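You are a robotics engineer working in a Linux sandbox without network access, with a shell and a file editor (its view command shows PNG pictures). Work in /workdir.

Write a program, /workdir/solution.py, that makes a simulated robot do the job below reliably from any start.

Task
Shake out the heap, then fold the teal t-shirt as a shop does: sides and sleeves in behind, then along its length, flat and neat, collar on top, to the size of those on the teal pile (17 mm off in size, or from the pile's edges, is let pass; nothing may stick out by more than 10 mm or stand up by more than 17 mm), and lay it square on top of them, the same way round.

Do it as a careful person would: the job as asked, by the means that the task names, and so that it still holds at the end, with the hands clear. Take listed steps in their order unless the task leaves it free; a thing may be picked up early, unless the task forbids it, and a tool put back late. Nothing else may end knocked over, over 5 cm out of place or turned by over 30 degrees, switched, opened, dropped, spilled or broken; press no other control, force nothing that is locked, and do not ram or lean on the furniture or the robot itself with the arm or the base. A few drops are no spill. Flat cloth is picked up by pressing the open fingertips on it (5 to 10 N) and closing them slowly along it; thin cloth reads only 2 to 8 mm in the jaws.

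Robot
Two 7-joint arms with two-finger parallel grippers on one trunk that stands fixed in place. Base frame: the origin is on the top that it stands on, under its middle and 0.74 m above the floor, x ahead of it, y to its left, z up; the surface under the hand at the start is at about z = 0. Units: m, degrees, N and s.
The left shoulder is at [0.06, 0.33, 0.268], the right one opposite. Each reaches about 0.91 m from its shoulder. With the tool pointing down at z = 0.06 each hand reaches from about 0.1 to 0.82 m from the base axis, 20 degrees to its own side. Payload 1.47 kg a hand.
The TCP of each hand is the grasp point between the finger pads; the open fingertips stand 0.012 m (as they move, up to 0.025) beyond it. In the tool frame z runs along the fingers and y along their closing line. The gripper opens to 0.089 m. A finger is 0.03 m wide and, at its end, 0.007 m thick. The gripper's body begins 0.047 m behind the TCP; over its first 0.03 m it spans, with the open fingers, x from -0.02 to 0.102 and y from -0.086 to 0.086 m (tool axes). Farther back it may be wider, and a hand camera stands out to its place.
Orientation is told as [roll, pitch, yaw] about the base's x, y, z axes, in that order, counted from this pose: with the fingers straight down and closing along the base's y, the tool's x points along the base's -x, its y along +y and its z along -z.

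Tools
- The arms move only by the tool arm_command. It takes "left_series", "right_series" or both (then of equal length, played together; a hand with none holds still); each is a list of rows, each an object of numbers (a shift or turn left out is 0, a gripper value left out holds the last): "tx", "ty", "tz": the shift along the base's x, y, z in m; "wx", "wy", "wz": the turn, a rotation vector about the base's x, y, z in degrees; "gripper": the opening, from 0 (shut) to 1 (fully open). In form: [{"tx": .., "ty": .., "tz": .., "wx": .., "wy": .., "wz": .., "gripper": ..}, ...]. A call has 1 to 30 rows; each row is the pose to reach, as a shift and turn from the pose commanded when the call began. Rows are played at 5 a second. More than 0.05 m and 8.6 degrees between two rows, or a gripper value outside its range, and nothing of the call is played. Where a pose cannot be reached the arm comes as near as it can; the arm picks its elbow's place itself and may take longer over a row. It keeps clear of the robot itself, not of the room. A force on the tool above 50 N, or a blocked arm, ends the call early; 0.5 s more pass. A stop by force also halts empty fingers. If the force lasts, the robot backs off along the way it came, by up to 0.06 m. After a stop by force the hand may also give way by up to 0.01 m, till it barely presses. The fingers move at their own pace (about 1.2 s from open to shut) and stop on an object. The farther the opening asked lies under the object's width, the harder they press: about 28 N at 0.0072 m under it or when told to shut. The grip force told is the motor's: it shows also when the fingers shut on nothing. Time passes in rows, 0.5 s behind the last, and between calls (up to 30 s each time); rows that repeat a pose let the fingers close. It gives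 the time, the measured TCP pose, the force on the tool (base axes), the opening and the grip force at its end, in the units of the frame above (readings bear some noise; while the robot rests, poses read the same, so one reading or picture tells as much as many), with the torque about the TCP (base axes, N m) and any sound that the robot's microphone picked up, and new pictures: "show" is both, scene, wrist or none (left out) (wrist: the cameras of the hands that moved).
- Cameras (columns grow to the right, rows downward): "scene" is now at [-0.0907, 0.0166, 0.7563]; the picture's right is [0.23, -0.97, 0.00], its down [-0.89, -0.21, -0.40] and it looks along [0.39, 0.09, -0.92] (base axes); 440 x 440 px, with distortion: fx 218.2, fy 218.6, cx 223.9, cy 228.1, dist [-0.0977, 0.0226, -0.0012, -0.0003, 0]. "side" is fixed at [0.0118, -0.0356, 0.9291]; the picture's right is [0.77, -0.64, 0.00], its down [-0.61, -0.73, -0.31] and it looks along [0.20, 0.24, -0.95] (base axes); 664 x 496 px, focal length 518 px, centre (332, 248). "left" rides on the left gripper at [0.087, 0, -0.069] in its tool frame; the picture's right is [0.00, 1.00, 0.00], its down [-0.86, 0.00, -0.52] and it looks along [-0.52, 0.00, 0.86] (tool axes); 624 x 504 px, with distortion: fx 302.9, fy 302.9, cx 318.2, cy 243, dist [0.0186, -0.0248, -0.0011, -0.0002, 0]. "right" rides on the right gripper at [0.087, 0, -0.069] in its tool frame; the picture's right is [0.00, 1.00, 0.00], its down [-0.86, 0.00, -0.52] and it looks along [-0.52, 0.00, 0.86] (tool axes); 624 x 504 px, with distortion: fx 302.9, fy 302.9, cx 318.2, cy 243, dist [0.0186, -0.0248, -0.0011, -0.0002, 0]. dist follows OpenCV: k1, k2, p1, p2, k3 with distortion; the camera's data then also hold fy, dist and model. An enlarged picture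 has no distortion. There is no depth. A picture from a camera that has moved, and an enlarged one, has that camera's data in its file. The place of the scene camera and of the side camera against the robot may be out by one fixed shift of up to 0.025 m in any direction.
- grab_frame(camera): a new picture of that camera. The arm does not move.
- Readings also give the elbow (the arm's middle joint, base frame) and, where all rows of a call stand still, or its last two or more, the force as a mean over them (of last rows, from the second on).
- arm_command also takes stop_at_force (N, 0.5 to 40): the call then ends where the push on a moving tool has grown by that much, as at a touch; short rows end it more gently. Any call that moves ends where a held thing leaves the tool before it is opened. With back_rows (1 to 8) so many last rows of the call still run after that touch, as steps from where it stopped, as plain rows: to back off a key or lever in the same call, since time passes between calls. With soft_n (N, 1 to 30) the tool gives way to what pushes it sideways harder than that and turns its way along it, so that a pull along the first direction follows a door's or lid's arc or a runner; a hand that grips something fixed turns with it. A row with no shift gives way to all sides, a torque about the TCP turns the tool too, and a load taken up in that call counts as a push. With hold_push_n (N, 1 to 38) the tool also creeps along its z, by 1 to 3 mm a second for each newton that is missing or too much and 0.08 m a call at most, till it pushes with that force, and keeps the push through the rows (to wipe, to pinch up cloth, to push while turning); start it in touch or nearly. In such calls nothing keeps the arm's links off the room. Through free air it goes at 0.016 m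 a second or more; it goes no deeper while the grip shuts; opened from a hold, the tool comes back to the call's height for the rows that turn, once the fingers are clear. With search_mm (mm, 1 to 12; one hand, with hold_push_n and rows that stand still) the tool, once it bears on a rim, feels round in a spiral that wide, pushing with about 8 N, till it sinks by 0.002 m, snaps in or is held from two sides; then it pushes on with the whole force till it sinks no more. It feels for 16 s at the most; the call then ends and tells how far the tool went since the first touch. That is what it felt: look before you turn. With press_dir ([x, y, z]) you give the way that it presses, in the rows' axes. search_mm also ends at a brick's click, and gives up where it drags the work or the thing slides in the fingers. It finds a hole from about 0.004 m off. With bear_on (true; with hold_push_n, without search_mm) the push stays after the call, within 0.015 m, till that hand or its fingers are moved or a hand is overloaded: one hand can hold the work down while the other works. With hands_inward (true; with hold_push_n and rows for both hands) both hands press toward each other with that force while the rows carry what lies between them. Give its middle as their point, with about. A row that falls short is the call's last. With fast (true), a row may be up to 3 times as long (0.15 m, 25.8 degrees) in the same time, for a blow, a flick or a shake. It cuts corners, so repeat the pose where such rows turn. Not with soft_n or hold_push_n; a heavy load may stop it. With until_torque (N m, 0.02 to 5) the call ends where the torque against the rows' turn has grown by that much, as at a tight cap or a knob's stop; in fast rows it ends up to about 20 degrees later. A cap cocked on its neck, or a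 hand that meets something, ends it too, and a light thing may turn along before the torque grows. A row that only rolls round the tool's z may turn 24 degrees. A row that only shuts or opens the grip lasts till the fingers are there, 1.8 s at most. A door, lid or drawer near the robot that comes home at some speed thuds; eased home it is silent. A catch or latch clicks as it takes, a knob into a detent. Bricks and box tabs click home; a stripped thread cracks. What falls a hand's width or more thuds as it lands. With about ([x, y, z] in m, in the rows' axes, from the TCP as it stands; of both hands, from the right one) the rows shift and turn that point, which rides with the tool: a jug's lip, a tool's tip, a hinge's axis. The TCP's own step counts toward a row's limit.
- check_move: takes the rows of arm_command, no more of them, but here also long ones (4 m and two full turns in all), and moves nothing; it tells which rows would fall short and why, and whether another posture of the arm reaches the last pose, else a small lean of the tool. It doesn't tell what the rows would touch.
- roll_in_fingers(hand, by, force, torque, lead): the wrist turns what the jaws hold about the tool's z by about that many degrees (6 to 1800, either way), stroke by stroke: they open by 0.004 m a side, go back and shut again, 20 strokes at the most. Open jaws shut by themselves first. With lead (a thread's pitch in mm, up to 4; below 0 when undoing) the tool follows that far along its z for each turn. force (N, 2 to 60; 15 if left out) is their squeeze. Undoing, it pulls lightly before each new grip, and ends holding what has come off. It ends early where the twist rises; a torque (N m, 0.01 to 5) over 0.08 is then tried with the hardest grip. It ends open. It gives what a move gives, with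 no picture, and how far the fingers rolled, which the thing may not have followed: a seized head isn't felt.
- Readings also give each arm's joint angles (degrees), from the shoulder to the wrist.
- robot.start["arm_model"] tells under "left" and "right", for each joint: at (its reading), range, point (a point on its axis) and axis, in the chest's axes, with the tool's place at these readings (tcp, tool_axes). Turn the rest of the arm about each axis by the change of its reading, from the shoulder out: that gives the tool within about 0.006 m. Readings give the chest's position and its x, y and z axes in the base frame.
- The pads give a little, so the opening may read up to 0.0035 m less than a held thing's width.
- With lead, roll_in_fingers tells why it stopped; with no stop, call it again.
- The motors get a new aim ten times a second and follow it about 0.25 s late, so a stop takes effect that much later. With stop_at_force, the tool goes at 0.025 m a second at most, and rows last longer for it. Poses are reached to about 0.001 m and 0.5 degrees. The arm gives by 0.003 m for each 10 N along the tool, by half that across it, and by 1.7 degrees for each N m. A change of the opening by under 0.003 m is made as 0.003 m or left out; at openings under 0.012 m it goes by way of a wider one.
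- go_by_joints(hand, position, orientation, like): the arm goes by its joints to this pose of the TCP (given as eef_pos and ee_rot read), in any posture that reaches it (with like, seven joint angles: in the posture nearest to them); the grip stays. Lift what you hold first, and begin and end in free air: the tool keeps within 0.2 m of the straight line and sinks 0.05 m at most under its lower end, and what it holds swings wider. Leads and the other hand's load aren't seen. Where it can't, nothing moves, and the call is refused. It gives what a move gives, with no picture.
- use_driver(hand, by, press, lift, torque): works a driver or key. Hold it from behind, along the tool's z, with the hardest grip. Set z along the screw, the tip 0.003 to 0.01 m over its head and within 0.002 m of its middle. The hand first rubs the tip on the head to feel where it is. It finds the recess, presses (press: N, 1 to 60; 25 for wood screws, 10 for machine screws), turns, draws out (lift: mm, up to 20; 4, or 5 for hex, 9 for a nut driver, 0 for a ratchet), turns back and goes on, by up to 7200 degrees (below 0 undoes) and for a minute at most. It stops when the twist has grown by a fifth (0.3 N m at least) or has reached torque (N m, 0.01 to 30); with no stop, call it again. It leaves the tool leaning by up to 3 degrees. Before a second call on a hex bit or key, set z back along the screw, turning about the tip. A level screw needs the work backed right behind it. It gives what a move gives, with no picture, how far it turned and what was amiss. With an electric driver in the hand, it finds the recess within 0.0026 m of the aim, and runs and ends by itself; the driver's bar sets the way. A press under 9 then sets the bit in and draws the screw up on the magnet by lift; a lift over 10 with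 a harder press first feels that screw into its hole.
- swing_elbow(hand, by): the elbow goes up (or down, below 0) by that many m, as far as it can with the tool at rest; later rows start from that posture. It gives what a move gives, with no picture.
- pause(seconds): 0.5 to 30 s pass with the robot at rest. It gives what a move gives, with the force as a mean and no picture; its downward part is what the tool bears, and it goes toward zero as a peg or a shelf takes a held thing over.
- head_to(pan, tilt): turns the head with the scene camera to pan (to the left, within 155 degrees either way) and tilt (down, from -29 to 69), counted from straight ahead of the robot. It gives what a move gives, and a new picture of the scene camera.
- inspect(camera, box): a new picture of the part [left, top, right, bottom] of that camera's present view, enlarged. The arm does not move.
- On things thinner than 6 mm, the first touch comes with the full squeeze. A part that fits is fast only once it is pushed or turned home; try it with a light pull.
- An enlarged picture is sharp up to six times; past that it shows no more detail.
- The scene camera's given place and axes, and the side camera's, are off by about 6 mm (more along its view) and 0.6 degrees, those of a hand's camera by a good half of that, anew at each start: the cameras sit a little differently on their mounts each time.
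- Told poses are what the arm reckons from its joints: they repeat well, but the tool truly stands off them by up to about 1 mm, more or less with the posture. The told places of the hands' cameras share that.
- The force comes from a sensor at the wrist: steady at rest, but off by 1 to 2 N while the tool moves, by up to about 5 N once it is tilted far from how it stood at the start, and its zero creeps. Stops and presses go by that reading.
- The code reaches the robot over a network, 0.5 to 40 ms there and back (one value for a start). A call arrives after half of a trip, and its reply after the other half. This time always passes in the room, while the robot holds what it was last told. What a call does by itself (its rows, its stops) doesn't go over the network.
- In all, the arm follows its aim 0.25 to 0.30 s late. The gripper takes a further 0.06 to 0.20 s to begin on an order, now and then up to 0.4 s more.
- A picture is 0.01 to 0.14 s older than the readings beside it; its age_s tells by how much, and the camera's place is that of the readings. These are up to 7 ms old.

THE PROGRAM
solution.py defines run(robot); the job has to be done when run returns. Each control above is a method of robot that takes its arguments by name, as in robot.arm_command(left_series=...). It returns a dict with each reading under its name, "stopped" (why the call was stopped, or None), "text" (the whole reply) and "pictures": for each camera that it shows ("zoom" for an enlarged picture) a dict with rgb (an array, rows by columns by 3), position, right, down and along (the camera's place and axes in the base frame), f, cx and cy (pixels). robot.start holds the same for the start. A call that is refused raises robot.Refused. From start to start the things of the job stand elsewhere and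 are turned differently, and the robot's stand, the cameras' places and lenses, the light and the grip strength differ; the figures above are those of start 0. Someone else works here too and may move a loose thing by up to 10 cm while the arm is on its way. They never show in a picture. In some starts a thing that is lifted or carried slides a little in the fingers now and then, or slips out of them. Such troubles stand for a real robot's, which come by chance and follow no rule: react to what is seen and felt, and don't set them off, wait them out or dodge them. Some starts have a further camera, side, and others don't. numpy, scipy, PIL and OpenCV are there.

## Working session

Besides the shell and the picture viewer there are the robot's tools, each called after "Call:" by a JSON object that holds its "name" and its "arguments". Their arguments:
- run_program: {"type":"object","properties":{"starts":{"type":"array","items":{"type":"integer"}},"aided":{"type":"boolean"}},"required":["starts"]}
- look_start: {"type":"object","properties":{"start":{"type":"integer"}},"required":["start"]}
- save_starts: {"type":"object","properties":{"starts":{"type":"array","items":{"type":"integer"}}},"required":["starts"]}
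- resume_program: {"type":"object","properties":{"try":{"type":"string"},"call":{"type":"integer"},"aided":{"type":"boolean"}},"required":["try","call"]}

Start 0 reads:
time: 0.0
left_eef_pos: [0.3728, 0.2727, 0.3645]
left_ee_rot: [0.1, -0.1, 0.2]
left_wrist_force: [0.0, 0.0, 0.0]
left_ft_torque: [0.0, 0.0, 0.0]
left_finger_gap: 0.0888
left_grasp_force: 0.1
left_joint angles: [82.7, -51.1, -41.7, 120.1, -31.9, 100.8, -133.0]
left_elbow: [0.0691, 0.5359, 0.4831]
right_eef_pos: [0.5109, -0.0745, 0.272]
right_ee_rot: [0.0, -0.2, 0.0]
right_wrist_force: [0.0, 0.0, 0.0]
right_ft_torque: [0.0, 0.0, 0.0]
right_finger_gap: 0.0888
right_grasp_force: 0.1
right_joint angles: [6.0, 8.6, 25.5, 100.2, -4.0, 71.9, -147.6]
right_elbow: [0.1479, -0.2979, 0.551]
chest position: [-0.0002, 0.0001, 0.2679]
chest axes: [[1.0, 0.0004, 0.0], [-0.0004, 1.0, 0.0], [0.0, 0.0, 1.0]]
head pan, tilt: [13.4, 66.4]
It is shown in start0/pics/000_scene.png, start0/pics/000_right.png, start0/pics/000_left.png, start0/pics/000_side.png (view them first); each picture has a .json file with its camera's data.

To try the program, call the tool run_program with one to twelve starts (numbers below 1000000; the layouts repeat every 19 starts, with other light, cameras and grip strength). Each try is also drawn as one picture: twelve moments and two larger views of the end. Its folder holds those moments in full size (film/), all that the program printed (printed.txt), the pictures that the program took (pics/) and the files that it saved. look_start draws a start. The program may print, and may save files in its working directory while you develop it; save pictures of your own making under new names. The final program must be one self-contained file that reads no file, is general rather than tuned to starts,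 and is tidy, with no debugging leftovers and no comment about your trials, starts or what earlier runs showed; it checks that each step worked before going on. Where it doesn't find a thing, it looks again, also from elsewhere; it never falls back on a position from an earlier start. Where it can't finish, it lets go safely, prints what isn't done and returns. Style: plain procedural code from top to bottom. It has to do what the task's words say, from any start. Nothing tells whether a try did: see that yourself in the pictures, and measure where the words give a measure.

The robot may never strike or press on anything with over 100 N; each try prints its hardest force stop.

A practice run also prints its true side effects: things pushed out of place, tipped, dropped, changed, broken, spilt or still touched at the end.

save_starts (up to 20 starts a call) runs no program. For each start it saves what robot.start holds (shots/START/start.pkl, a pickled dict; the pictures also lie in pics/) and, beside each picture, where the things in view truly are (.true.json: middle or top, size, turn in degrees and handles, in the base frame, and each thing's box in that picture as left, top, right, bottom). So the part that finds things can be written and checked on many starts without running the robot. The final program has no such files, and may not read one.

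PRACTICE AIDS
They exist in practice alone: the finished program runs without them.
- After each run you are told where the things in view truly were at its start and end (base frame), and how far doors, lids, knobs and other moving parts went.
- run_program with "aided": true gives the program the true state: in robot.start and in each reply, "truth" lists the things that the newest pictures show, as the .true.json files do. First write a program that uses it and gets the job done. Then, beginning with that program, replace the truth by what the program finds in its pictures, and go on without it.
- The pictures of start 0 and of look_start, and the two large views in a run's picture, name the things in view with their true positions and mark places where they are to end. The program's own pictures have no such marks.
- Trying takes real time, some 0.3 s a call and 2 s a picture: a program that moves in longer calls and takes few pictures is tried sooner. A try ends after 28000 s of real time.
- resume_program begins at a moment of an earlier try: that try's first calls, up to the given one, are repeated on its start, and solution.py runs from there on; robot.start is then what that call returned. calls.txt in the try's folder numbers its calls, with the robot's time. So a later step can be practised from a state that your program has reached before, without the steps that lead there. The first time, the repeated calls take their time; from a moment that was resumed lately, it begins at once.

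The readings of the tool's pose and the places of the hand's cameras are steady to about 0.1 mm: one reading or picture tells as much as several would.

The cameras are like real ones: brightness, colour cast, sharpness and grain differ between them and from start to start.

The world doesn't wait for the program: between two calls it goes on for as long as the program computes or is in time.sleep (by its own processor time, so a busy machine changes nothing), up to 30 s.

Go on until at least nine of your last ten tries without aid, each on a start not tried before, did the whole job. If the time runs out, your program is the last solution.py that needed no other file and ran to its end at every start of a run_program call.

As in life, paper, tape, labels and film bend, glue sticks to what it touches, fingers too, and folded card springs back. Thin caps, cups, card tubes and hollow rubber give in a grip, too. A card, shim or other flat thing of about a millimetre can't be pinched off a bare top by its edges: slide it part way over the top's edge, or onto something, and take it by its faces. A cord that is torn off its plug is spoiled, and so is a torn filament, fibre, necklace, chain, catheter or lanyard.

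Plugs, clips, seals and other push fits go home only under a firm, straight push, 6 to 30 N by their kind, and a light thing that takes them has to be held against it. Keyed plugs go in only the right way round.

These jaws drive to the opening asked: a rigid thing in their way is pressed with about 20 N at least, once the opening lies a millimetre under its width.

```bash
cd /workdir; ls -laR . | head -50; cat start0/pics/*.json; nproc; free -g; python3 -c "import cv2, numpy, scipy; print(cv2.__version__, numpy.__version__, scipy.__version__)"; pip list 2>/dev/null
```

```text
.:
total 16
drwxr-xr-x  4 agent agent 4096 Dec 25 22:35 .
drwxr-xr-x 22 root  root  4096 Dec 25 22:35 ..
drwxr-xr-x  2 agent agent 4096 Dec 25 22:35 pics
drwxr-xr-x  3 agent agent 4096 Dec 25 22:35 start0

./pics:
total 8
drwxr-xr-x 2 agent agent 4096 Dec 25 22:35 .
drwxr-xr-x 4 agent agent 4096 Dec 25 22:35 ..

./start0:
total 12
drwxr-xr-x 3 agent agent 4096 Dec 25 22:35 .
drwxr-xr-x 4 agent agent 4096 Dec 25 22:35 ..
drwxr-xr-x 2 agent agent 4096 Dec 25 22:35 pics

./start0/pics:
total 1532
drwxr-xr-x 2 agent agent   4096 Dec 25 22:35 .
drwxr-xr-x 3 agent agent   4096 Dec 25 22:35 ..
-rw-r--r-- 1 agent agent    276 Jan  1  1970 000_left.json
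-rw-r--r-- 1 agent agent 420618 Jan  1  1970 000_left.png
-rw-r--r-- 1 agent agent    276 Jan  1  1970 000_right.json
-rw-r--r-- 1 agent agent 337537 Jan  1  1970 000_right.png
-rw-r--r-- 1 agent agent    275 Jan  1  1970 000_scene.json
-rw-r--r-- 1 agent agent 264288 Jan  1  1970 000_scene.png
-rw-r--r-- 1 agent agent    197 Jan  1  1970 000_side.json
-rw-r--r-- 1 agent agent 513567 Jan  1  1970 000_side.png
{"position": [0.2863, 0.2725, 0.4345], "right": [-0.0031, 1.0, -0.0002], "down": [0.8543, 0.0026, 0.5197], "along": [0.5197, 0.0014, -0.8543], "f": 302.9, "cx": 318.2, "cy": 243.0, "fy": 302.9, "dist": [0.0186, -0.0248, -0.0011, -0.0002, 0], "model": "radial", "age_s": 0.016}{"position": [0.4243, -0.0736, 0.3412], "right": [-0.0007, 1.0, -0.0016], "down": [0.8538, 0.0013, 0.5206], "along": [0.5206, -0.001, -0.8538], "f": 302.9, "cx": 318.2, "cy": 243.0, "fy": 302.9, "dist": [0.0186, -0.0248, -0.0011, -0.0002, 0], "model": "radial", "age_s": 0.03}{"position": [-0.0907, 0.0166, 0.7563], "right": [0.2328, -0.9725, 0.0], "down": [-0.8913, -0.2133, -0.4], "along": [0.389, 0.0931, -0.9165], "f": 218.2, "cx": 223.9, "cy": 228.1, "fy": 218.6, "dist": [-0.0977, 0.0226, -0.0012, -0.0003, 0], "model": "radial", "age_s": 0.044}{"position": [0.0118, -0.0356, 0.9291], "right": [0.768, -0.6404, 0.0], "down": [-0.6095, -0.731, -0.3069], "along": [0.1965, 0.2357, -0.9517], "f": 518.3, "cx": 332.0, "cy": 248.0, "age_s": 0.034}2
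               total        used        free      shared  buff/cache   available
Mem:               3           0           3           0           0           3
Swap:              0           0           0
4.12.0 2.3.5 1.16.1
```

View /workdir/start0/pics/000_scene.png

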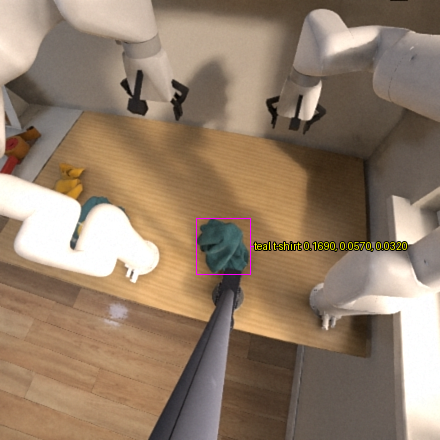

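View /workdir/start0/pics/000_side.png

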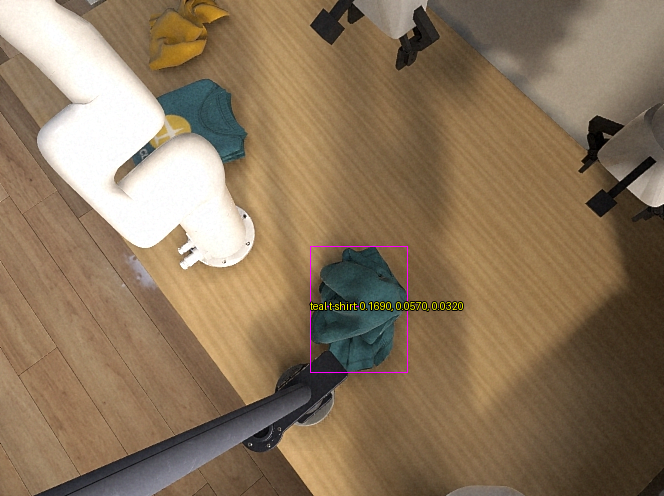

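View /workdir/start0/pics/000_left.png

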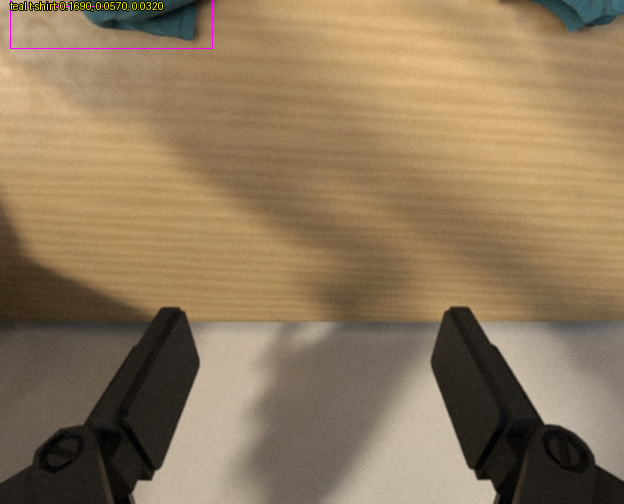

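View /workdir/start0/pics/000_right.png

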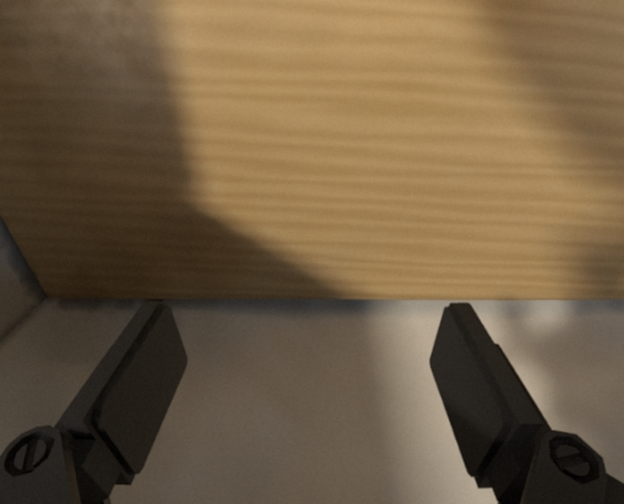

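Call:
{"name": "save_starts", "arguments": {"starts": [0,1,2,3,4,5,6,7,8,9,10,11,12,13,14,15,16,17,18]}}

```text
shots/0: start.pkl, pics/000_scene.true.json, pics/000_right.true.json, pics/000_left.true.json, pics/000_side.true.json
shots/1: start.pkl, pics/000_scene.true.json, pics/000_right.true.json, pics/000_left.true.json, pics/000_side.true.json
shots/2: start.pkl, pics/000_scene.true.json, pics/000_right.true.json, pics/000_left.true.json, pics/000_side.true.json
shots/3: start.pkl, pics/000_scene.true.json, pics/000_right.true.json, pics/000_left.true.json, pics/000_side.true.json
shots/4: start.pkl, pics/000_scene.true.json, pics/000_right.true.json, pics/000_left.true.json, pics/000_side.true.json
shots/5: start.pkl, pics/000_scene.true.json, pics/000_right.true.json, pics/000_left.true.json, pics/000_side.true.json
shots/6: start.pkl, pics/000_scene.true.json, pics/000_right.true.json, pics/000_left.true.json, pics/000_side.true.json
shots/7: start.pkl, pics/000_scene.true.json, pics/000_right.true.json, pics/000_left.true.json, pics/000_side.true.json
shots/8: start.pkl, pics/000_scene.true.json, pics/000_right.true.json, pics/000_left.true.json, pics/000_side.true.json
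shots/9: start.pkl, pics/000_scene.true.json, pics/000_right.true.json, pics/000_left.true.json, pics/000_side.true.json
shots/10: start.pkl, pics/000_scene.true.json, pics/000_right.true.json, pics/000_left.true.json, pics/000_side.true.json
shots/11: start.pkl, pics/000_scene.true.json, pics/000_right.true.json, pics/000_left.true.json, pics/000_side.true.json
shots/12: start.pkl, pics/000_scene.true.json, pics/000_right.true.json, pics/000_left.true.json, pics/000_side.true.json
shots/13: start.pkl, pics/000_scene.true.json, pics/000_right.true.json, pics/000_left.true.json, pics/000_side.true.json
shots/14: start.pkl, pics/000_scene.true.json, pics/000_right.true.json, pics/000_left.true.json, pics/000_side.true.json
shots/15: start.pkl, pics/000_scene.true.json, pics/000_right.true.json, pics/000_left.true.json, pics/000_side.true.json
shots/16: start.pkl, pics/000_scene.true.json, pics/000_right.true.json, pics/000_left.true.json, pics/000_side.true.json
shots/17: start.pkl, pics/000_scene.true.json, pics/000_right.true.json, pics/000_left.true.json, pics/000_side.true.json
shots/18: start.pkl, pics/000_scene.true.json, pics/000_right.true.json, pics/000_left.true.json, pics/000_side.true.json
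```

```bash
cd /workdir; ls -R shots/0 shots/1; cat shots/0/pics/*.true.json; python3 -c "
import pickle
s=pickle.load(open('shots/0/start.pkl','rb'))
for k,v in s.items():
    if k=='pictures':
        for c,p in v.items(): print(c,{a:(b if a!='rgb' else b.shape) for a,b in p.items()})
    else: print(k,repr(v))
"
```

```text
shots/0:
pics
start.pkl

shots/0/pics:
000_left.json
000_left.png
000_left.true.json
000_right.json
000_right.png
000_right.true.json
000_scene.json
000_scene.png
000_scene.true.json
000_side.json
000_side.png
000_side.true.json

shots/1:
pics
start.pkl

shots/1/pics:
000_left.json
000_left.png
000_left.true.json
000_right.json
000_right.png
000_right.true.json
000_scene.json
000_scene.png
000_scene.true.json
000_side.json
000_side.png
000_side.true.json
{"time_s": 0.0, "things": [{"name": "teal t-shirt", "centre": [0.169, 0.057, 0.032], "corners": [[0.052, 0.009, 0.008], [0.125, -0.041, 0.002], [0.269, 0.128, 0.004], [0.22, 0.158, 0.004]], "top_z": 0.111, "own_corners": [[0.165, 0.136, 0.001], [0.174, 0.064, 0.001], [0.071, 0.008, 0.001], [0.246, 0.112, 0.001]], "lies_open": 0.2, "neck": [0.147, -0.027, 0.005], "box": [10, -43, 212, 48]}]}{"time_s": 0.0, "things": [{"name": "teal t-shirt", "centre": [0.169, 0.057, 0.032], "corners": [[0.052, 0.009, 0.008], [0.125, -0.041, 0.002], [0.269, 0.128, 0.004], [0.22, 0.158, 0.004]], "top_z": 0.111, "own_corners": [[0.165, 0.136, 0.001], [0.174, 0.064, 0.001], [0.071, 0.008, 0.001], [0.246, 0.112, 0.001]], "lies_open": 0.2, "neck": [0.147, -0.027, 0.005]}]}{"time_s": 0.0, "things": [{"name": "teal t-shirt", "centre": [0.169, 0.057, 0.032], "corners": [[0.052, 0.009, 0.008], [0.125, -0.041, 0.002], [0.269, 0.128, 0.004], [0.22, 0.158, 0.004]], "top_z": 0.111, "own_corners": [[0.165, 0.136, 0.001], [0.174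, 0.064, 0.001], [0.071, 0.008, 0.001], [0.246, 0.112, 0.001]], "lies_open": 0.2, "neck": [0.147, -0.027, 0.005], "box": [196, 218, 250, 274]}]}{"time_s": 0.0, "things": [{"name": "teal t-shirt", "centre": [0.169, 0.057, 0.032], "corners": [[0.052, 0.009, 0.008], [0.125, -0.041, 0.002], [0.269, 0.128, 0.004], [0.22, 0.158, 0.004]], "top_z": 0.111, "own_corners": [[0.165, 0.136, 0.001], [0.174, 0.064, 0.001], [0.071, 0.008, 0.001], [0.246, 0.112, 0.001]], "lies_open": 0.2, "neck": [0.147, -0.027, 0.005], "box": [310, 246, 407, 372]}]}stopped None
text 'time: 0.0\nleft_eef_pos: [0.3728, 0.2727, 0.3645]\nleft_ee_rot: [0.1, -0.1, 0.2]\nleft_wrist_force: [0.0, 0.0, 0.0]\nleft_ft_torque: [0.0, 0.0, 0.0]\nleft_finger_gap: 0.0888\nleft_grasp_force: 0.1\nleft_joint angles: [82.7, -51.1, -41.7, 120.1, -31.9, 100.8, -133.0]\nleft_elbow: [0.0691, 0.5359, 0.4831]\nright_eef_pos: [0.5109, -0.0745, 0.272]\nright_ee_rot: [0.0, -0.2, 0.0]\nright_wrist_force: [0.0, 0.0, 0.0]\nright_ft_torque: [0.0, 0.0, 0.0]\nright_finger_gap: 0.0888\nright_grasp_force: 0.1\nright_joint angles: [6.0, 8.6, 25.5, 100.2, -4.0, 71.9, -147.6]\nright_elbow: [0.1479, -0.2979, 0.551]\nchest position: [-0.0002, 0.0001, 0.2679]\nchest axes: [[1.0, 0.0004, 0.0], [-0.0004, 1.0, 0.0], [0.0, 0.0, 1.0]]\nhead pan, tilt: [13.4, 66.4]'
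time 0.0
left_eef_pos [0.3728, 0.2727, 0.3645]
left_ee_rot [0.1, -0.1, 0.2]
left_wrist_force [0.0, 0.0, 0.0]
left_ft_torque [0.0, 0.0, 0.0]
left_finger_gap 0.0888
left_grasp_force 0.1
left_joint angles [82.7, -51.1, -41.7, 120.1, -31.9, 100.8, -133.0]
left_elbow [0.0691, 0.5359, 0.4831]
right_eef_pos [0.5109, -0.0745, 0.272]
right_ee_rot [0.0, -0.2, 0.0]
right_wrist_force [0.0, 0.0, 0.0]
right_ft_torque [0.0, 0.0, 0.0]
right_finger_gap 0.0888
right_grasp_force 0.1
right_joint angles [6.0, 8.6, 25.5, 100.2, -4.0, 71.9, -147.6]
right_elbow [0.1479, -0.2979, 0.551]
chest position [-0.0002, 0.0001, 0.2679]
chest axes [[1.0, 0.0004, 0.0], [-0.0004, 1.0, 0.0], [0.0, 0.0, 1.0]]
head pan, tilt [13.4, 66.4]
scene {'position': array([-0.0907,  0.0166,  0.7563]), 'right': array([ 0.2328, -0.9725,  0.    ]), 'down': array([-0.8913, -0.2133, -0.4   ]), 'along': array([ 0.389 ,  0.0931, -0.9165]), 'f': 218.2, 'cx': 223.9, 'cy': 228.1, 'fy': 218.6, 'dist': array([-0.0977,  0.0226, -0.0012, -0.0003,  0.    ]), 'model': 'radial', 'age_s': 0.044, 'rgb': (440, 440, 3)}
right {'position': array([ 0.4243, -0.0736,  0.3412]), 'right': array([-7.0e-04,  1.0e+00, -1.6e-03]), 'down': array([0.8538, 0.0013, 0.5206]), 'along': array([ 0.5206, -0.001 , -0.8538]), 'f': 302.9, 'cx': 318.2, 'cy': 243.0, 'fy': 302.9, 'dist': array([ 0.0186, -0.0248, -0.0011, -0.0002,  0.    ]), 'model': 'radial', 'age_s': 0.03, 'rgb': (504, 624, 3)}
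left {'position': array([0.2863, 0.2725, 0.4345]), 'right': array([-3.1e-03,  1.0e+00, -2.0e-04]), 'down': array([0.8543, 0.0026, 0.5197]), 'along': array([ 0.5197,  0.0014, -0.8543]), 'f': 302.9, 'cx': 318.2, 'cy': 243.0, 'fy': 302.9, 'dist': array([ 0.0186, -0.0248, -0.0011, -0.0002,  0.    ]), 'model': 'radial', 'age_s': 0.016, 'rgb': (504, 624, 3)}
side {'position': array([ 0.0118, -0.0356,  0.9291]), 'right': array([ 0.768 , -0.6404,  0.    ]), 'down': array([-0.6095, -0.731 , -0.3069]), 'along': array([ 0.1965,  0.2357, -0.9517]), 'f': 518.3, 'cx': 332.0, 'cy': 248.0, 'age_s': 0.034, 'rgb': (496, 664, 3)}
arm_model {'left': {'at': [82.71, -51.09, -41.71, 120.12, -31.95, 100.75, -133.02], 'range': [[-175.0, 175.0], [-116.0, 118.0], [-175.0, 175.0], [-3.0, 181.0], [-175.0, 175.0], [-95.0, 178.0], [-175.0, 175.0]], 'point': [[0.06, 0.33, 0.0], [0.06, 0.33, 0.0], [0.0311, 0.5562, 0.1841], [0.0689, 0.5362, 0.2146], [0.3203, 0.3276, 0.3434], [0.3203, 0.3276, 0.3434], [0.3725, 0.2723, 0.2465]], 'axis': [[0.0, 0.0, -1.0], [0.9919, 0.1268, 0.0], [0.0987, -0.7719, -0.6281], [0.6875, 0.5092, -0.5177], [-0.6718, 0.7167, -0.1873], [0.7293, 0.6842, 0.0024], [-0.0023, -0.0011, 1.0]], 'slides': [False, False, False, False, False, False, False], 'tcp': [0.3729, 0.2725, 0.0967], 'tool_axes': [[-1.0, -0.0027, -0.0023], [-0.0027, 1.0, 0.0011], [0.0023, 0.0011, -1.0]]}, 'right': {'at': [5.96, 8.6, 25.46, 100.23, -4.0, 71.9, -147.58], 'range': [[-175.0, 175.0], [-116.0, 118.0], [-175.0, 175.0], [-3.0, 181.0], [-175.0, 175.0], [-95.0, 178.0], [-175.0, 175.0]], 'point': [[0.06, -0.33, 0.0], [0.06, -0.33, 0.0], [0.1036, -0.3254, 0.2897], [0.1478, -0.2981, 0.2827], [0.446, -0.1153, 0.2506], [0.446, -0.1153, 0.2506], [0.5104, -0.0746, 0.1538]], 'axis': [[0.0, 0.0, 1.0], [-0.1039, 0.9946, 0.0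], [0.1487, 0.0155, 0.9888], [-0.5166, 0.8538, 0.0643], [0.8034, 0.5093, -0.3084], [-0.536, 0.8442, -0.002], [0.0031, -0.0004, -1.0]], 'slides': [False, False, False, False, False, False, False], 'tcp': [0.5109, -0.0747, 0.004], 'tool_axes': [[-1.0, 0.0002, -0.0031], [0.0002, 1.0, -0.0004], [0.0031, -0.0004, -1.0]]}}
```

```bash
cd /workdir; python3 -c "
import pickle,json,cv2,numpy as np
ims=[];ims2=[]
for i in range(19):
    s=pickle.load(open(f'shots/{i}/start.pkl','rb'))
    t=json.load(open(f'shots/{i}/pics/000_scene.true.json'))
    p=s['pictures']
    print(i,list(p),[ (c,p[c]['rgb'].shape[:2],p[c]['f']) for c in p],s['left_eef_pos'],s['right_eef_pos'],s['head pan, tilt'],p['scene']['position'], s['chest position'])
    for th in t['things']: print('    ',th)
    im=p['scene']['rgb'][...,::-1].copy(); im=cv2.resize(im,(440,440)); cv2.putText(im,str(i),(5,25),0,1,(0,0,255),2); ims.append(im)
    if 'side' in p:
        im=p['side']['rgb'][...,::-1].copy(); im=cv2.resize(im,(664,496)); cv2.putText(im,str(i),(5,25),0,1,(0,0,255),2); ims2.append(im)
ims.append(ims[0]*0)
cv2.imwrite('/tmp/a.png',np.vstack([np.hstack(ims[i:i+4]) for i in range(0,12,4)]))
cv2.imwrite('/tmp/b.png',np.vstack([np.hstack(ims[i:i+4]) for i in range(12,20,4)]))
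while len(ims2)%9: ims2.append(ims2[0]*0)
for k in range(0,len(ims2),9): cv2.imwrite(f'/tmp/c{k//9}.png',np.vstack([np.hstack(ims2[i:i+3]) for i in range(k,k+9,3)]))
"
```

```text
0 ['scene', 'right', 'left', 'side'] [('scene', (440, 440), 218.2), ('right', (504, 624), 302.9), ('left', (504, 624), 302.9), ('side', (496, 664), 518.3)] [0.3728, 0.2727, 0.3645] [0.5109, -0.0745, 0.272] [13.4, 66.4] [-0.0907  0.0166  0.7563] [-0.0002, 0.0001, 0.2679]
     {'name': 'teal t-shirt', 'centre': [0.169, 0.057, 0.032], 'corners': [[0.052, 0.009, 0.008], [0.125, -0.041, 0.002], [0.269, 0.128, 0.004], [0.22, 0.158, 0.004]], 'top_z': 0.111, 'own_corners': [[0.165, 0.136, 0.001], [0.174, 0.064, 0.001], [0.071, 0.008, 0.001], [0.246, 0.112, 0.001]], 'lies_open': 0.2, 'neck': [0.147, -0.027, 0.005], 'box': [196, 218, 250, 274]}
1 ['scene', 'right', 'left', 'side'] [('scene', (440, 440), 234.3), ('right', (504, 624), 302.9), ('left', (504, 624), 302.9), ('side', (496, 664), 681.4)] [0.3552, 0.3753, 0.3246] [0.3878, 0.0569, 0.3012] [26.3, 50.7] [-0.074   0.0425  0.7793] [-0.0001, 0.0001, 0.2681]
     {'name': 'teal t-shirt', 'centre': [0.485, 0.274, 0.032], 'corners': [[0.605, 0.254, 0.004], [0.593, 0.309, 0.004], [0.368, 0.324, 0.008], [0.384, 0.236, 0.002]], 'top_z': 0.111, 'own_corners': [[0.538, 0.333, 0.001], [0.493, 0.276, 0.001], [0.381, 0.309, 0.001], [0.578, 0.259, 0.001]], 'lies_open': 0.2, 'neck': [0.41, 0.231, 0.005], 'box': [214, 210, 260, 255]}
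     {'name': 'folded teal t-shirt', 'centre': [0.264, -0.012, 0.031], 'size': [0.189, 0.229, 0.021], 'yaw': 64.0, 'tilt': 0, 'foot_top_z': [0.021, 0.042], 'box': [251, 270, 328, 345]}
     {'name': 'folded teal t-shirt', 'centre': [0.25, -0.012, 0.01], 'size': [0.189, 0.229, 0.021], 'yaw': 61.0, 'tilt': 0, 'foot_top_z': [-0.002, 0.022], 'box': [250, 302, 326, 349]}
2 ['scene', 'right', 'left', 'side'] [('scene', (440, 440), 221.7), ('right', (504, 624), 302.9), ('left', (504, 624), 302.9), ('side', (496, 664), 681.4)] [0.3408, 0.4906, 0.3635] [0.4564, 0.0764, 0.2678] [31.8, 47.0] [-0.0744  0.0531  0.7857] [-0.0001, 0.0001, 0.2679]
     {'name': 'teal t-shirt', 'centre': [0.476, 0.292, 0.032], 'corners': [[0.593, 0.242, 0.008], [0.577, 0.33, 0.002], [0.356, 0.312, 0.004], [0.369, 0.256, 0.004]], 'top_z': 0.111, 'own_corners': [[0.424, 0.232, 0.001], [0.468, 0.29, 0.001], [0.581, 0.257, 0.001], [0.383, 0.307, 0.001]], 'lies_open': 0.2, 'neck': [0.551, 0.335, 0.005], 'box': [226, 228, 270, 272]}
     {'name': 'folded teal t-shirt', 'centre': [0.222, -0.096, 0.031], 'size': [0.189, 0.229, 0.021], 'yaw': 59.0, 'tilt': 0, 'foot_top_z': [0.021, 0.042], 'box': [276, 311, 362, 396]}
     {'name': 'folded teal t-shirt', 'centre': [0.206, -0.097, 0.01], 'size': [0.189, 0.229, 0.021], 'yaw': 57.0, 'tilt': 0, 'foot_top_z': [-0.002, 0.022], 'box': [275, 338, 359, 399]}
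3 ['scene', 'right', 'left', 'side'] [('scene', (440, 440), 205.5), ('right', (504, 624), 302.9), ('left', (504, 624), 302.9), ('side', (496, 664), 681.4)] [0.3995, 0.3551, 0.3119] [0.4618, -0.0328, 0.338] [13.5, 69.2] [-0.0956  0.0155  0.7528] [-0.0001, 0.0, 0.268]
     {'name': 'teal t-shirt', 'centre': [0.151, 0.063, 0.032], 'corners': [[0.051, -0.008, 0.004], [0.1, -0.038, 0.004], [0.268, 0.111, 0.008], [0.195, 0.161, 0.002]], 'top_z': 0.111, 'own_corners': [[0.155, -0.016, 0.001], [0.146, 0.056, 0.001], [0.249, 0.112, 0.001], [0.074, 0.008, 0.001]], 'lies_open': 0.2, 'neck': [0.173, 0.147, 0.005], 'box': [206, 209, 256, 265]}
     {'name': 'folded teal t-shirt', 'centre': [0.089, 0.508, 0.031], 'size': [0.189, 0.229, 0.021], 'yaw': -95.0, 'tilt': 0, 'foot_top_z': [0.021, 0.042], 'box': [84, 231, 123, 258]}
4 ['scene', 'right', 'left', 'side'] [('scene', (440, 440), 212.9), ('right', (504, 624), 302.9), ('left', (504, 624), 302.9), ('side', (496, 664), 681.4)] [0.3771, 0.4429, 0.3401] [0.4618, 0.0316, 0.2903] [24.1, 50.7] [-0.0725  0.0392  0.7794] [-0.0, -0.0001, 0.268]
     {'name': 'teal t-shirt', 'centre': [0.476, 0.292, 0.032], 'corners': [[0.593, 0.242, 0.008], [0.577, 0.33, 0.002], [0.356, 0.312, 0.004], [0.369, 0.256, 0.004]], 'top_z': 0.111, 'own_corners': [[0.424, 0.232, 0.001], [0.468, 0.29, 0.001], [0.581, 0.257, 0.001], [0.383, 0.307, 0.001]], 'lies_open': 0.2, 'neck': [0.551, 0.335, 0.005], 'box': [206, 213, 248, 255]}
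     {'name': 'folded teal t-shirt', 'centre': [0.273, -0.025, 0.031], 'size': [0.189, 0.229, 0.021], 'yaw': 55.0, 'tilt': 0, 'foot_top_z': [0.021, 0.042], 'box': [249, 267, 319, 332]}
     {'name': 'folded teal t-shirt', 'centre': [0.257, -0.026, 0.01], 'size': [0.189, 0.229, 0.021], 'yaw': 52.0, 'tilt': 0, 'foot_top_z': [-0.002, 0.022], 'box': [248, 291, 317, 335]}
5 ['scene', 'right', 'left', 'side'] [('scene', (440, 440), 257.8), ('right', (504, 624), 302.9), ('left', (504, 624), 302.9), ('side', (496, 664), 449.7)] [0.3693, 0.3963, 0.36] [0.3902, -0.0297, 0.2753] [2.2, 69.7] [-0.0947  0.0024  0.7523] [0.0, 0.0001, 0.268]
     {'name': 'teal t-shirt', 'centre': [0.169, 0.057, 0.032], 'corners': [[0.052, 0.009, 0.008], [0.125, -0.041, 0.002], [0.269, 0.128, 0.004], [0.22, 0.158, 0.004]], 'top_z': 0.111, 'own_corners': [[0.165, 0.136, 0.001], [0.174, 0.064, 0.001], [0.071, 0.008, 0.001], [0.246, 0.112, 0.001]], 'lies_open': 0.2, 'neck': [0.147, -0.027, 0.005], 'box': [174, 197, 237, 258]}
6 ['scene', 'right', 'left', 'side'] [('scene', (440, 440), 192.2), ('right', (504, 624), 302.9), ('left', (504, 624), 302.9), ('side', (496, 664), 681.4)] [0.4629, 0.4272, 0.322] [0.4609, -0.0337, 0.361] [12.5, 68.8] [-0.0945  0.0145  0.7534] [0.0, -0.0001, 0.2679]
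     {'name': 'teal t-shirt', 'centre': [0.169, 0.057, 0.032], 'corners': [[0.052, 0.009, 0.008], [0.125, -0.041, 0.002], [0.269, 0.128, 0.004], [0.22, 0.158, 0.004]], 'top_z': 0.111, 'own_corners': [[0.165, 0.136, 0.001], [0.174, 0.064, 0.001], [0.071, 0.008, 0.001], [0.246, 0.112, 0.001]], 'lies_open': 0.2, 'neck': [0.147, -0.027, 0.005], 'box': [208, 212, 254, 260]}
7 ['scene', 'right', 'left', 'side'] [('scene', (440, 440), 249.9), ('right', (504, 624), 302.9), ('left', (504, 624), 302.9), ('side', (496, 664), 681.4)] [0.3525, 0.5411, 0.3543] [0.4623, 0.0215, 0.2928] [22.5, 50.4] [-0.0711  0.0369  0.7798] [0.0001, -0.0, 0.268]
     {'name': 'teal t-shirt', 'centre': [0.485, 0.274, 0.032], 'corners': [[0.605, 0.254, 0.004], [0.593, 0.309, 0.004], [0.369, 0.324, 0.008], [0.384, 0.236, 0.002]], 'top_z': 0.111, 'own_corners': [[0.538, 0.333, 0.001], [0.493, 0.276, 0.001], [0.381, 0.309, 0.001], [0.578, 0.259, 0.001]], 'lies_open': 0.2, 'neck': [0.41, 0.231, 0.005], 'box': [191, 209, 240, 257]}
     {'name': 'folded teal t-shirt', 'centre': [0.219, -0.092, 0.031], 'size': [0.189, 0.229, 0.021], 'yaw': 65.0, 'tilt': 0, 'foot_top_z': [0.021, 0.042], 'box': [252, 290, 340, 380]}
     {'name': 'folded teal t-shirt', 'centre': [0.206, -0.093, 0.01], 'size': [0.189, 0.229, 0.021], 'yaw': 62.0, 'tilt': 0, 'foot_top_z': [-0.002, 0.022], 'box': [251, 331, 338, 384]}
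8 ['scene', 'right', 'left', 'side'] [('scene', (440, 440), 200.8), ('right', (504, 624), 302.9), ('left', (504, 624), 302.9), ('side', (496, 664), 681.4)] [0.3837, 0.4172, 0.3325] [0.4624, 0.0121, 0.336] [20.5, 52.7] [-0.0727  0.0326  0.776 ] [0.0001, 0.0001, 0.268]
     {'name': 'teal t-shirt', 'centre': [0.485, 0.274, 0.032], 'corners': [[0.605, 0.254, 0.004], [0.593, 0.309, 0.004], [0.369, 0.324, 0.008], [0.384, 0.236, 0.002]], 'top_z': 0.111, 'own_corners': [[0.538, 0.333, 0.001], [0.493, 0.276, 0.001], [0.381, 0.309, 0.001], [0.578, 0.259, 0.001]], 'lies_open': 0.2, 'neck': [0.41, 0.231, 0.005], 'box': [201, 208, 239, 247]}
     {'name': 'folded teal t-shirt', 'centre': [0.258, -0.039, 0.031], 'size': [0.189, 0.229, 0.021], 'yaw': 30.0, 'tilt': 0, 'foot_top_z': [0.021, 0.042], 'box': [245, 266, 309, 318]}
     {'name': 'folded teal t-shirt', 'centre': [0.251, -0.032, 0.01], 'size': [0.189, 0.229, 0.021], 'yaw': 27.0, 'tilt': 0, 'foot_top_z': [-0.002, 0.022], 'box': [244, 275, 306, 321]}
9 ['scene', 'right', 'left', 'side'] [('scene', (440, 440), 200.4), ('right', (504, 624), 302.9), ('left', (504, 624), 302.9), ('side', (496, 664), 466.1)] [0.3892, 0.4167, 0.3473] [0.5452, -0.0873, 0.3631] [3.8, 59.4] [-0.0771  0.0054  0.7657] [0.0001, 0.0002, 0.2683]
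     {'name': 'teal t-shirt', 'centre': [0.169, 0.057, 0.032], 'corners': [[0.052, 0.009, 0.008], [0.125, -0.041, 0.002], [0.269, 0.128, 0.004], [0.22, 0.158, 0.004]], 'top_z': 0.111, 'own_corners': [[0.165, 0.136, 0.001], [0.174, 0.064, 0.001], [0.071, 0.008, 0.001], [0.246, 0.112, 0.001]], 'lies_open': 0.2, 'neck': [0.147, -0.027, 0.005], 'box': [187, 245, 237, 293]}
     {'name': 'folded teal t-shirt', 'centre': [0.147, 0.539, 0.031], 'size': [0.189, 0.229, 0.021], 'yaw': -71.0, 'tilt': 0, 'foot_top_z': [0.021, 0.042], 'box': [70, 287, 78, 293]}
     {'name': 'folded teal t-shirt', 'centre': [0.155, 0.549, 0.01], 'size': [0.189, 0.229, 0.021], 'yaw': -74.0, 'tilt': 0, 'foot_top_z': [-0.002, 0.022]}
10 ['scene', 'right', 'left', 'side'] [('scene', (440, 440), 240.0), ('right', (504, 624), 302.9), ('left', (504, 624), 302.9), ('side', (496, 664), 517.1)] [0.3426, 0.4165, 0.3542] [0.4628, 0.0069, 0.3154] [16.0, 68.8] [-0.0955  0.0185  0.7535] [-0.0, -0.0001, 0.268]
     {'name': 'teal t-shirt', 'centre': [0.151, 0.063, 0.032], 'corners': [[0.051, -0.008, 0.004], [0.1, -0.038, 0.004], [0.268, 0.111, 0.008], [0.195, 0.161, 0.002]], 'top_z': 0.111, 'own_corners': [[0.155, -0.016, 0.001], [0.146, 0.056, 0.001], [0.249, 0.112, 0.001], [0.074, 0.008, 0.001]], 'lies_open': 0.2, 'neck': [0.173, 0.147, 0.005], 'box': [201, 210, 259, 277]}
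     {'name': 'folded teal t-shirt', 'centre': [0.14, 0.526, 0.031], 'size': [0.189, 0.229, 0.021], 'yaw': -96.0, 'tilt': 0, 'foot_top_z': [0.021, 0.042]}
     {'name': 'folded teal t-shirt', 'centre': [0.149, 0.524, 0.01], 'size': [0.189, 0.229, 0.021], 'yaw': -98.0, 'tilt': 0, 'foot_top_z': [-0.002, 0.022]}
11 ['scene', 'right', 'left', 'side'] [('scene', (440, 440), 259.7), ('right', (504, 624), 302.9), ('left', (504, 624), 302.9), ('side', (496, 664), 510.2)] [0.3935, 0.3202, 0.3018] [0.4628, 0.0083, 0.3157] [6.5, 66.3] [-0.0889  0.0081  0.7564] [0.0002, -0.0, 0.2679]
     {'name': 'teal t-shirt', 'centre': [0.169, 0.057, 0.032], 'corners': [[0.052, 0.009, 0.008], [0.125, -0.041, 0.002], [0.269, 0.128, 0.004], [0.22, 0.158, 0.004]], 'top_z': 0.111, 'own_corners': [[0.165, 0.136, 0.001], [0.174, 0.064, 0.001], [0.071, 0.008, 0.001], [0.246, 0.112, 0.001]], 'lies_open': 0.2, 'neck': [0.147, -0.027, 0.005], 'box': [186, 218, 251, 283]}
     {'name': 'folded teal t-shirt', 'centre': [0.098, 0.528, 0.031], 'size': [0.189, 0.229, 0.021], 'yaw': -117.0, 'tilt': 0, 'foot_top_z': [0.021, 0.042], 'box': [47, 215, 66, 235]}
12 ['scene', 'right', 'left', 'side'] [('scene', (440, 440), 199.7), ('right', (504, 624), 302.9), ('left', (504, 624), 302.9), ('side', (496, 664), 681.4)] [0.3476, 0.3046, 0.329] [0.5141, -0.0334, 0.2939] [24.5, 69.2] [-0.0996  0.0275  0.753 ] [0.0001, 0.0, 0.2681]
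     {'name': 'teal t-shirt', 'centre': [0.169, 0.057, 0.032], 'corners': [[0.052, 0.009, 0.008], [0.125, -0.041, 0.002], [0.269, 0.128, 0.004], [0.22, 0.158, 0.004]], 'top_z': 0.111, 'own_corners': [[0.165, 0.136, 0.001], [0.174, 0.064, 0.001], [0.071, 0.008, 0.001], [0.246, 0.112, 0.001]], 'lies_open': 0.2, 'neck': [0.147, -0.027, 0.005], 'box': [221, 204, 266, 255]}
     {'name': 'folded teal t-shirt', 'centre': [0.135, 0.53, 0.031], 'size': [0.189, 0.229, 0.021], 'yaw': -90.0, 'tilt': 0, 'foot_top_z': [0.021, 0.042], 'box': [124, 167, 167, 210]}
     {'name': 'folded teal t-shirt', 'centre': [0.145, 0.533, 0.01], 'size': [0.189, 0.229, 0.021], 'yaw': -92.0, 'tilt': 0, 'foot_top_z': [-0.002, 0.022]}
13 ['scene', 'right', 'left', 'side'] [('scene', (440, 440), 246.4), ('right', (504, 624), 302.9), ('left', (504, 624), 302.9), ('side', (496, 664), 523.8)] [0.4137, 0.4572, 0.3428] [0.3903, -0.029, 0.327] [8.8, 68.8] [-0.0937  0.0103  0.7534] [-0.0001, -0.0001, 0.268]
     {'name': 'teal t-shirt', 'centre': [0.151, 0.063, 0.032], 'corners': [[0.051, -0.008, 0.004], [0.1, -0.038, 0.004], [0.268, 0.111, 0.008], [0.195, 0.162, 0.002]], 'top_z': 0.111, 'own_corners': [[0.155, -0.016, 0.001], [0.146, 0.056, 0.001], [0.249, 0.112, 0.001], [0.074, 0.008, 0.001]], 'lies_open': 0.2, 'neck': [0.173, 0.147, 0.005], 'box': [194, 203, 254, 269]}
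14 ['scene', 'right', 'left', 'side'] [('scene', (440, 440), 260.3), ('right', (504, 624), 302.9), ('left', (504, 624), 302.9), ('side', (496, 664), 449.8)] [0.477, 0.4636, 0.2772] [0.4634, 0.0123, 0.2838] [17.2, 68.8] [-0.0959  0.0198  0.7534] [-0.0, 0.0002, 0.2679]
     {'name': 'teal t-shirt', 'centre': [0.151, 0.063, 0.032], 'corners': [[0.051, -0.008, 0.004], [0.1, -0.038, 0.004], [0.268, 0.111, 0.008], [0.195, 0.162, 0.002]], 'top_z': 0.111, 'own_corners': [[0.155, -0.016, 0.001], [0.146, 0.056, 0.001], [0.249, 0.112, 0.001], [0.074, 0.008, 0.001]], 'lies_open': 0.2, 'neck': [0.173, 0.147, 0.005], 'box': [211, 208, 272, 279]}
     {'name': 'folded teal t-shirt', 'centre': [0.134, 0.551, 0.031], 'size': [0.189, 0.229, 0.021], 'yaw': -94.0, 'tilt': 0, 'foot_top_z': [0.021, 0.042], 'box': [54, 206, 101, 243]}
     {'name': 'folded teal t-shirt', 'centre': [0.144, 0.549, 0.01], 'size': [0.189, 0.229, 0.021], 'yaw': -97.0, 'tilt': 0, 'foot_top_z': [-0.002, 0.022]}
     {'name': 'duster', 'centre': [0.281, 0.764, 0.018], 'corners': [[0.165, 0.724, 0.001], [0.371, 0.729, 0.01], [0.374, 0.816, 0.005], [0.242, 0.85, 0.001]], 'top_z': 0.066, 'own_corners': [[0.374, 0.816, 0.005], [0.371, 0.729, 0.01], [0.189, 0.758, 0.001], [0.242, 0.85, 0.001]], 'lies_open': 0.25}
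15 ['scene', 'right', 'left', 'side'] [('scene', (440, 440), 250.0), ('right', (504, 624), 302.9), ('left', (504, 624), 302.9), ('side', (496, 664), 681.4)] [0.4228, 0.3264, 0.2817] [0.4627, -0.0039, 0.2882] [1.0, 68.8] [-0.0929  0.0012  0.7534] [0.0, -0.0001, 0.2681]
     {'name': 'teal t-shirt', 'centre': [0.169, 0.057, 0.032], 'corners': [[0.052, 0.009, 0.008], [0.125, -0.041, 0.002], [0.269, 0.128, 0.004], [0.22, 0.158, 0.004]], 'top_z': 0.111, 'own_corners': [[0.165, 0.136, 0.001], [0.174, 0.064, 0.001], [0.071, 0.008, 0.001], [0.246, 0.112, 0.001]], 'lies_open': 0.2, 'neck': [0.147, -0.027, 0.005], 'box': [186, 207, 248, 267]}
     {'name': 'folded teal t-shirt', 'centre': [0.132, 0.504, 0.031], 'size': [0.189, 0.229, 0.021], 'yaw': -84.0, 'tilt': 0, 'foot_top_z': [0.021, 0.042], 'box': [52, 208, 108, 271]}
     {'name': 'folded teal t-shirt', 'centre': [0.144, 0.512, 0.01], 'size': [0.189, 0.229, 0.021], 'yaw': -87.0, 'tilt': 0, 'foot_top_z': [-0.002, 0.022]}
16 ['scene', 'right', 'left', 'side'] [('scene', (440, 440), 189.9), ('right', (504, 624), 302.9), ('left', (504, 624), 302.9), ('side', (496, 664), 529.2)] [0.4168, 0.3717, 0.2978] [0.4626, -0.0169, 0.3169] [16.9, 69.4] [-0.097   0.0192  0.7527] [0.0, 0.0002, 0.2679]
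     {'name': 'teal t-shirt', 'centre': [0.151, 0.063, 0.032], 'corners': [[0.051, -0.008, 0.004], [0.1, -0.038, 0.004], [0.268, 0.111, 0.008], [0.195, 0.161, 0.002]], 'top_z': 0.111, 'own_corners': [[0.155, -0.016, 0.001], [0.146, 0.056, 0.001], [0.249, 0.112, 0.001], [0.074, 0.008, 0.001]], 'lies_open': 0.2, 'neck': [0.173, 0.147, 0.005], 'box': [212, 202, 257, 253]}
     {'name': 'folded teal t-shirt', 'centre': [0.104, 0.534, 0.031], 'size': [0.189, 0.229, 0.021], 'yaw': -59.0, 'tilt': 0, 'foot_top_z': [0.021, 0.042], 'box': [106, 218, 144, 235]}
17 ['scene', 'right', 'left', 'side'] [('scene', (440, 440), 191.1), ('right', (504, 624), 302.9), ('left', (504, 624), 302.9), ('side', (496, 664), 681.4)] [0.3526, 0.3008, 0.3632] [0.3909, 0.0188, 0.3686] [24.4, 60.0] [-0.0853  0.0339  0.7648] [0.0, 0.0001, 0.2681]
     {'name': 'teal t-shirt', 'centre': [0.151, 0.063, 0.032], 'corners': [[0.051, -0.008, 0.004], [0.1, -0.038, 0.004], [0.268, 0.111, 0.008], [0.195, 0.161, 0.002]], 'top_z': 0.111, 'own_corners': [[0.155, -0.016, 0.001], [0.146, 0.056, 0.001], [0.249, 0.112, 0.001], [0.074, 0.008, 0.001]], 'lies_open': 0.2, 'neck': [0.173, 0.147, 0.005], 'box': [221, 245, 266, 300]}
18 ['scene', 'right', 'left', 'side'] [('scene', (440, 440), 230.7), ('right', (504, 624), 302.9), ('left', (504, 624), 302.9), ('side', (496, 664), 681.4)] [0.3707, 0.2777, 0.3166] [0.3901, -0.0361, 0.3348] [2.1, 66.8] [-0.0895  0.0026  0.7557] [-0.0001, -0.0, 0.2679]
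     {'name': 'teal t-shirt', 'centre': [0.169, 0.057, 0.032], 'corners': [[0.052, 0.009, 0.008], [0.125, -0.041, 0.002], [0.269, 0.128, 0.004], [0.22, 0.158, 0.004]], 'top_z': 0.111, 'own_corners': [[0.165, 0.136, 0.001], [0.174, 0.064, 0.001], [0.071, 0.008, 0.001], [0.246, 0.112, 0.001]], 'lies_open': 0.2, 'neck': [0.147, -0.027, 0.005], 'box': [176, 223, 235, 279]}
```

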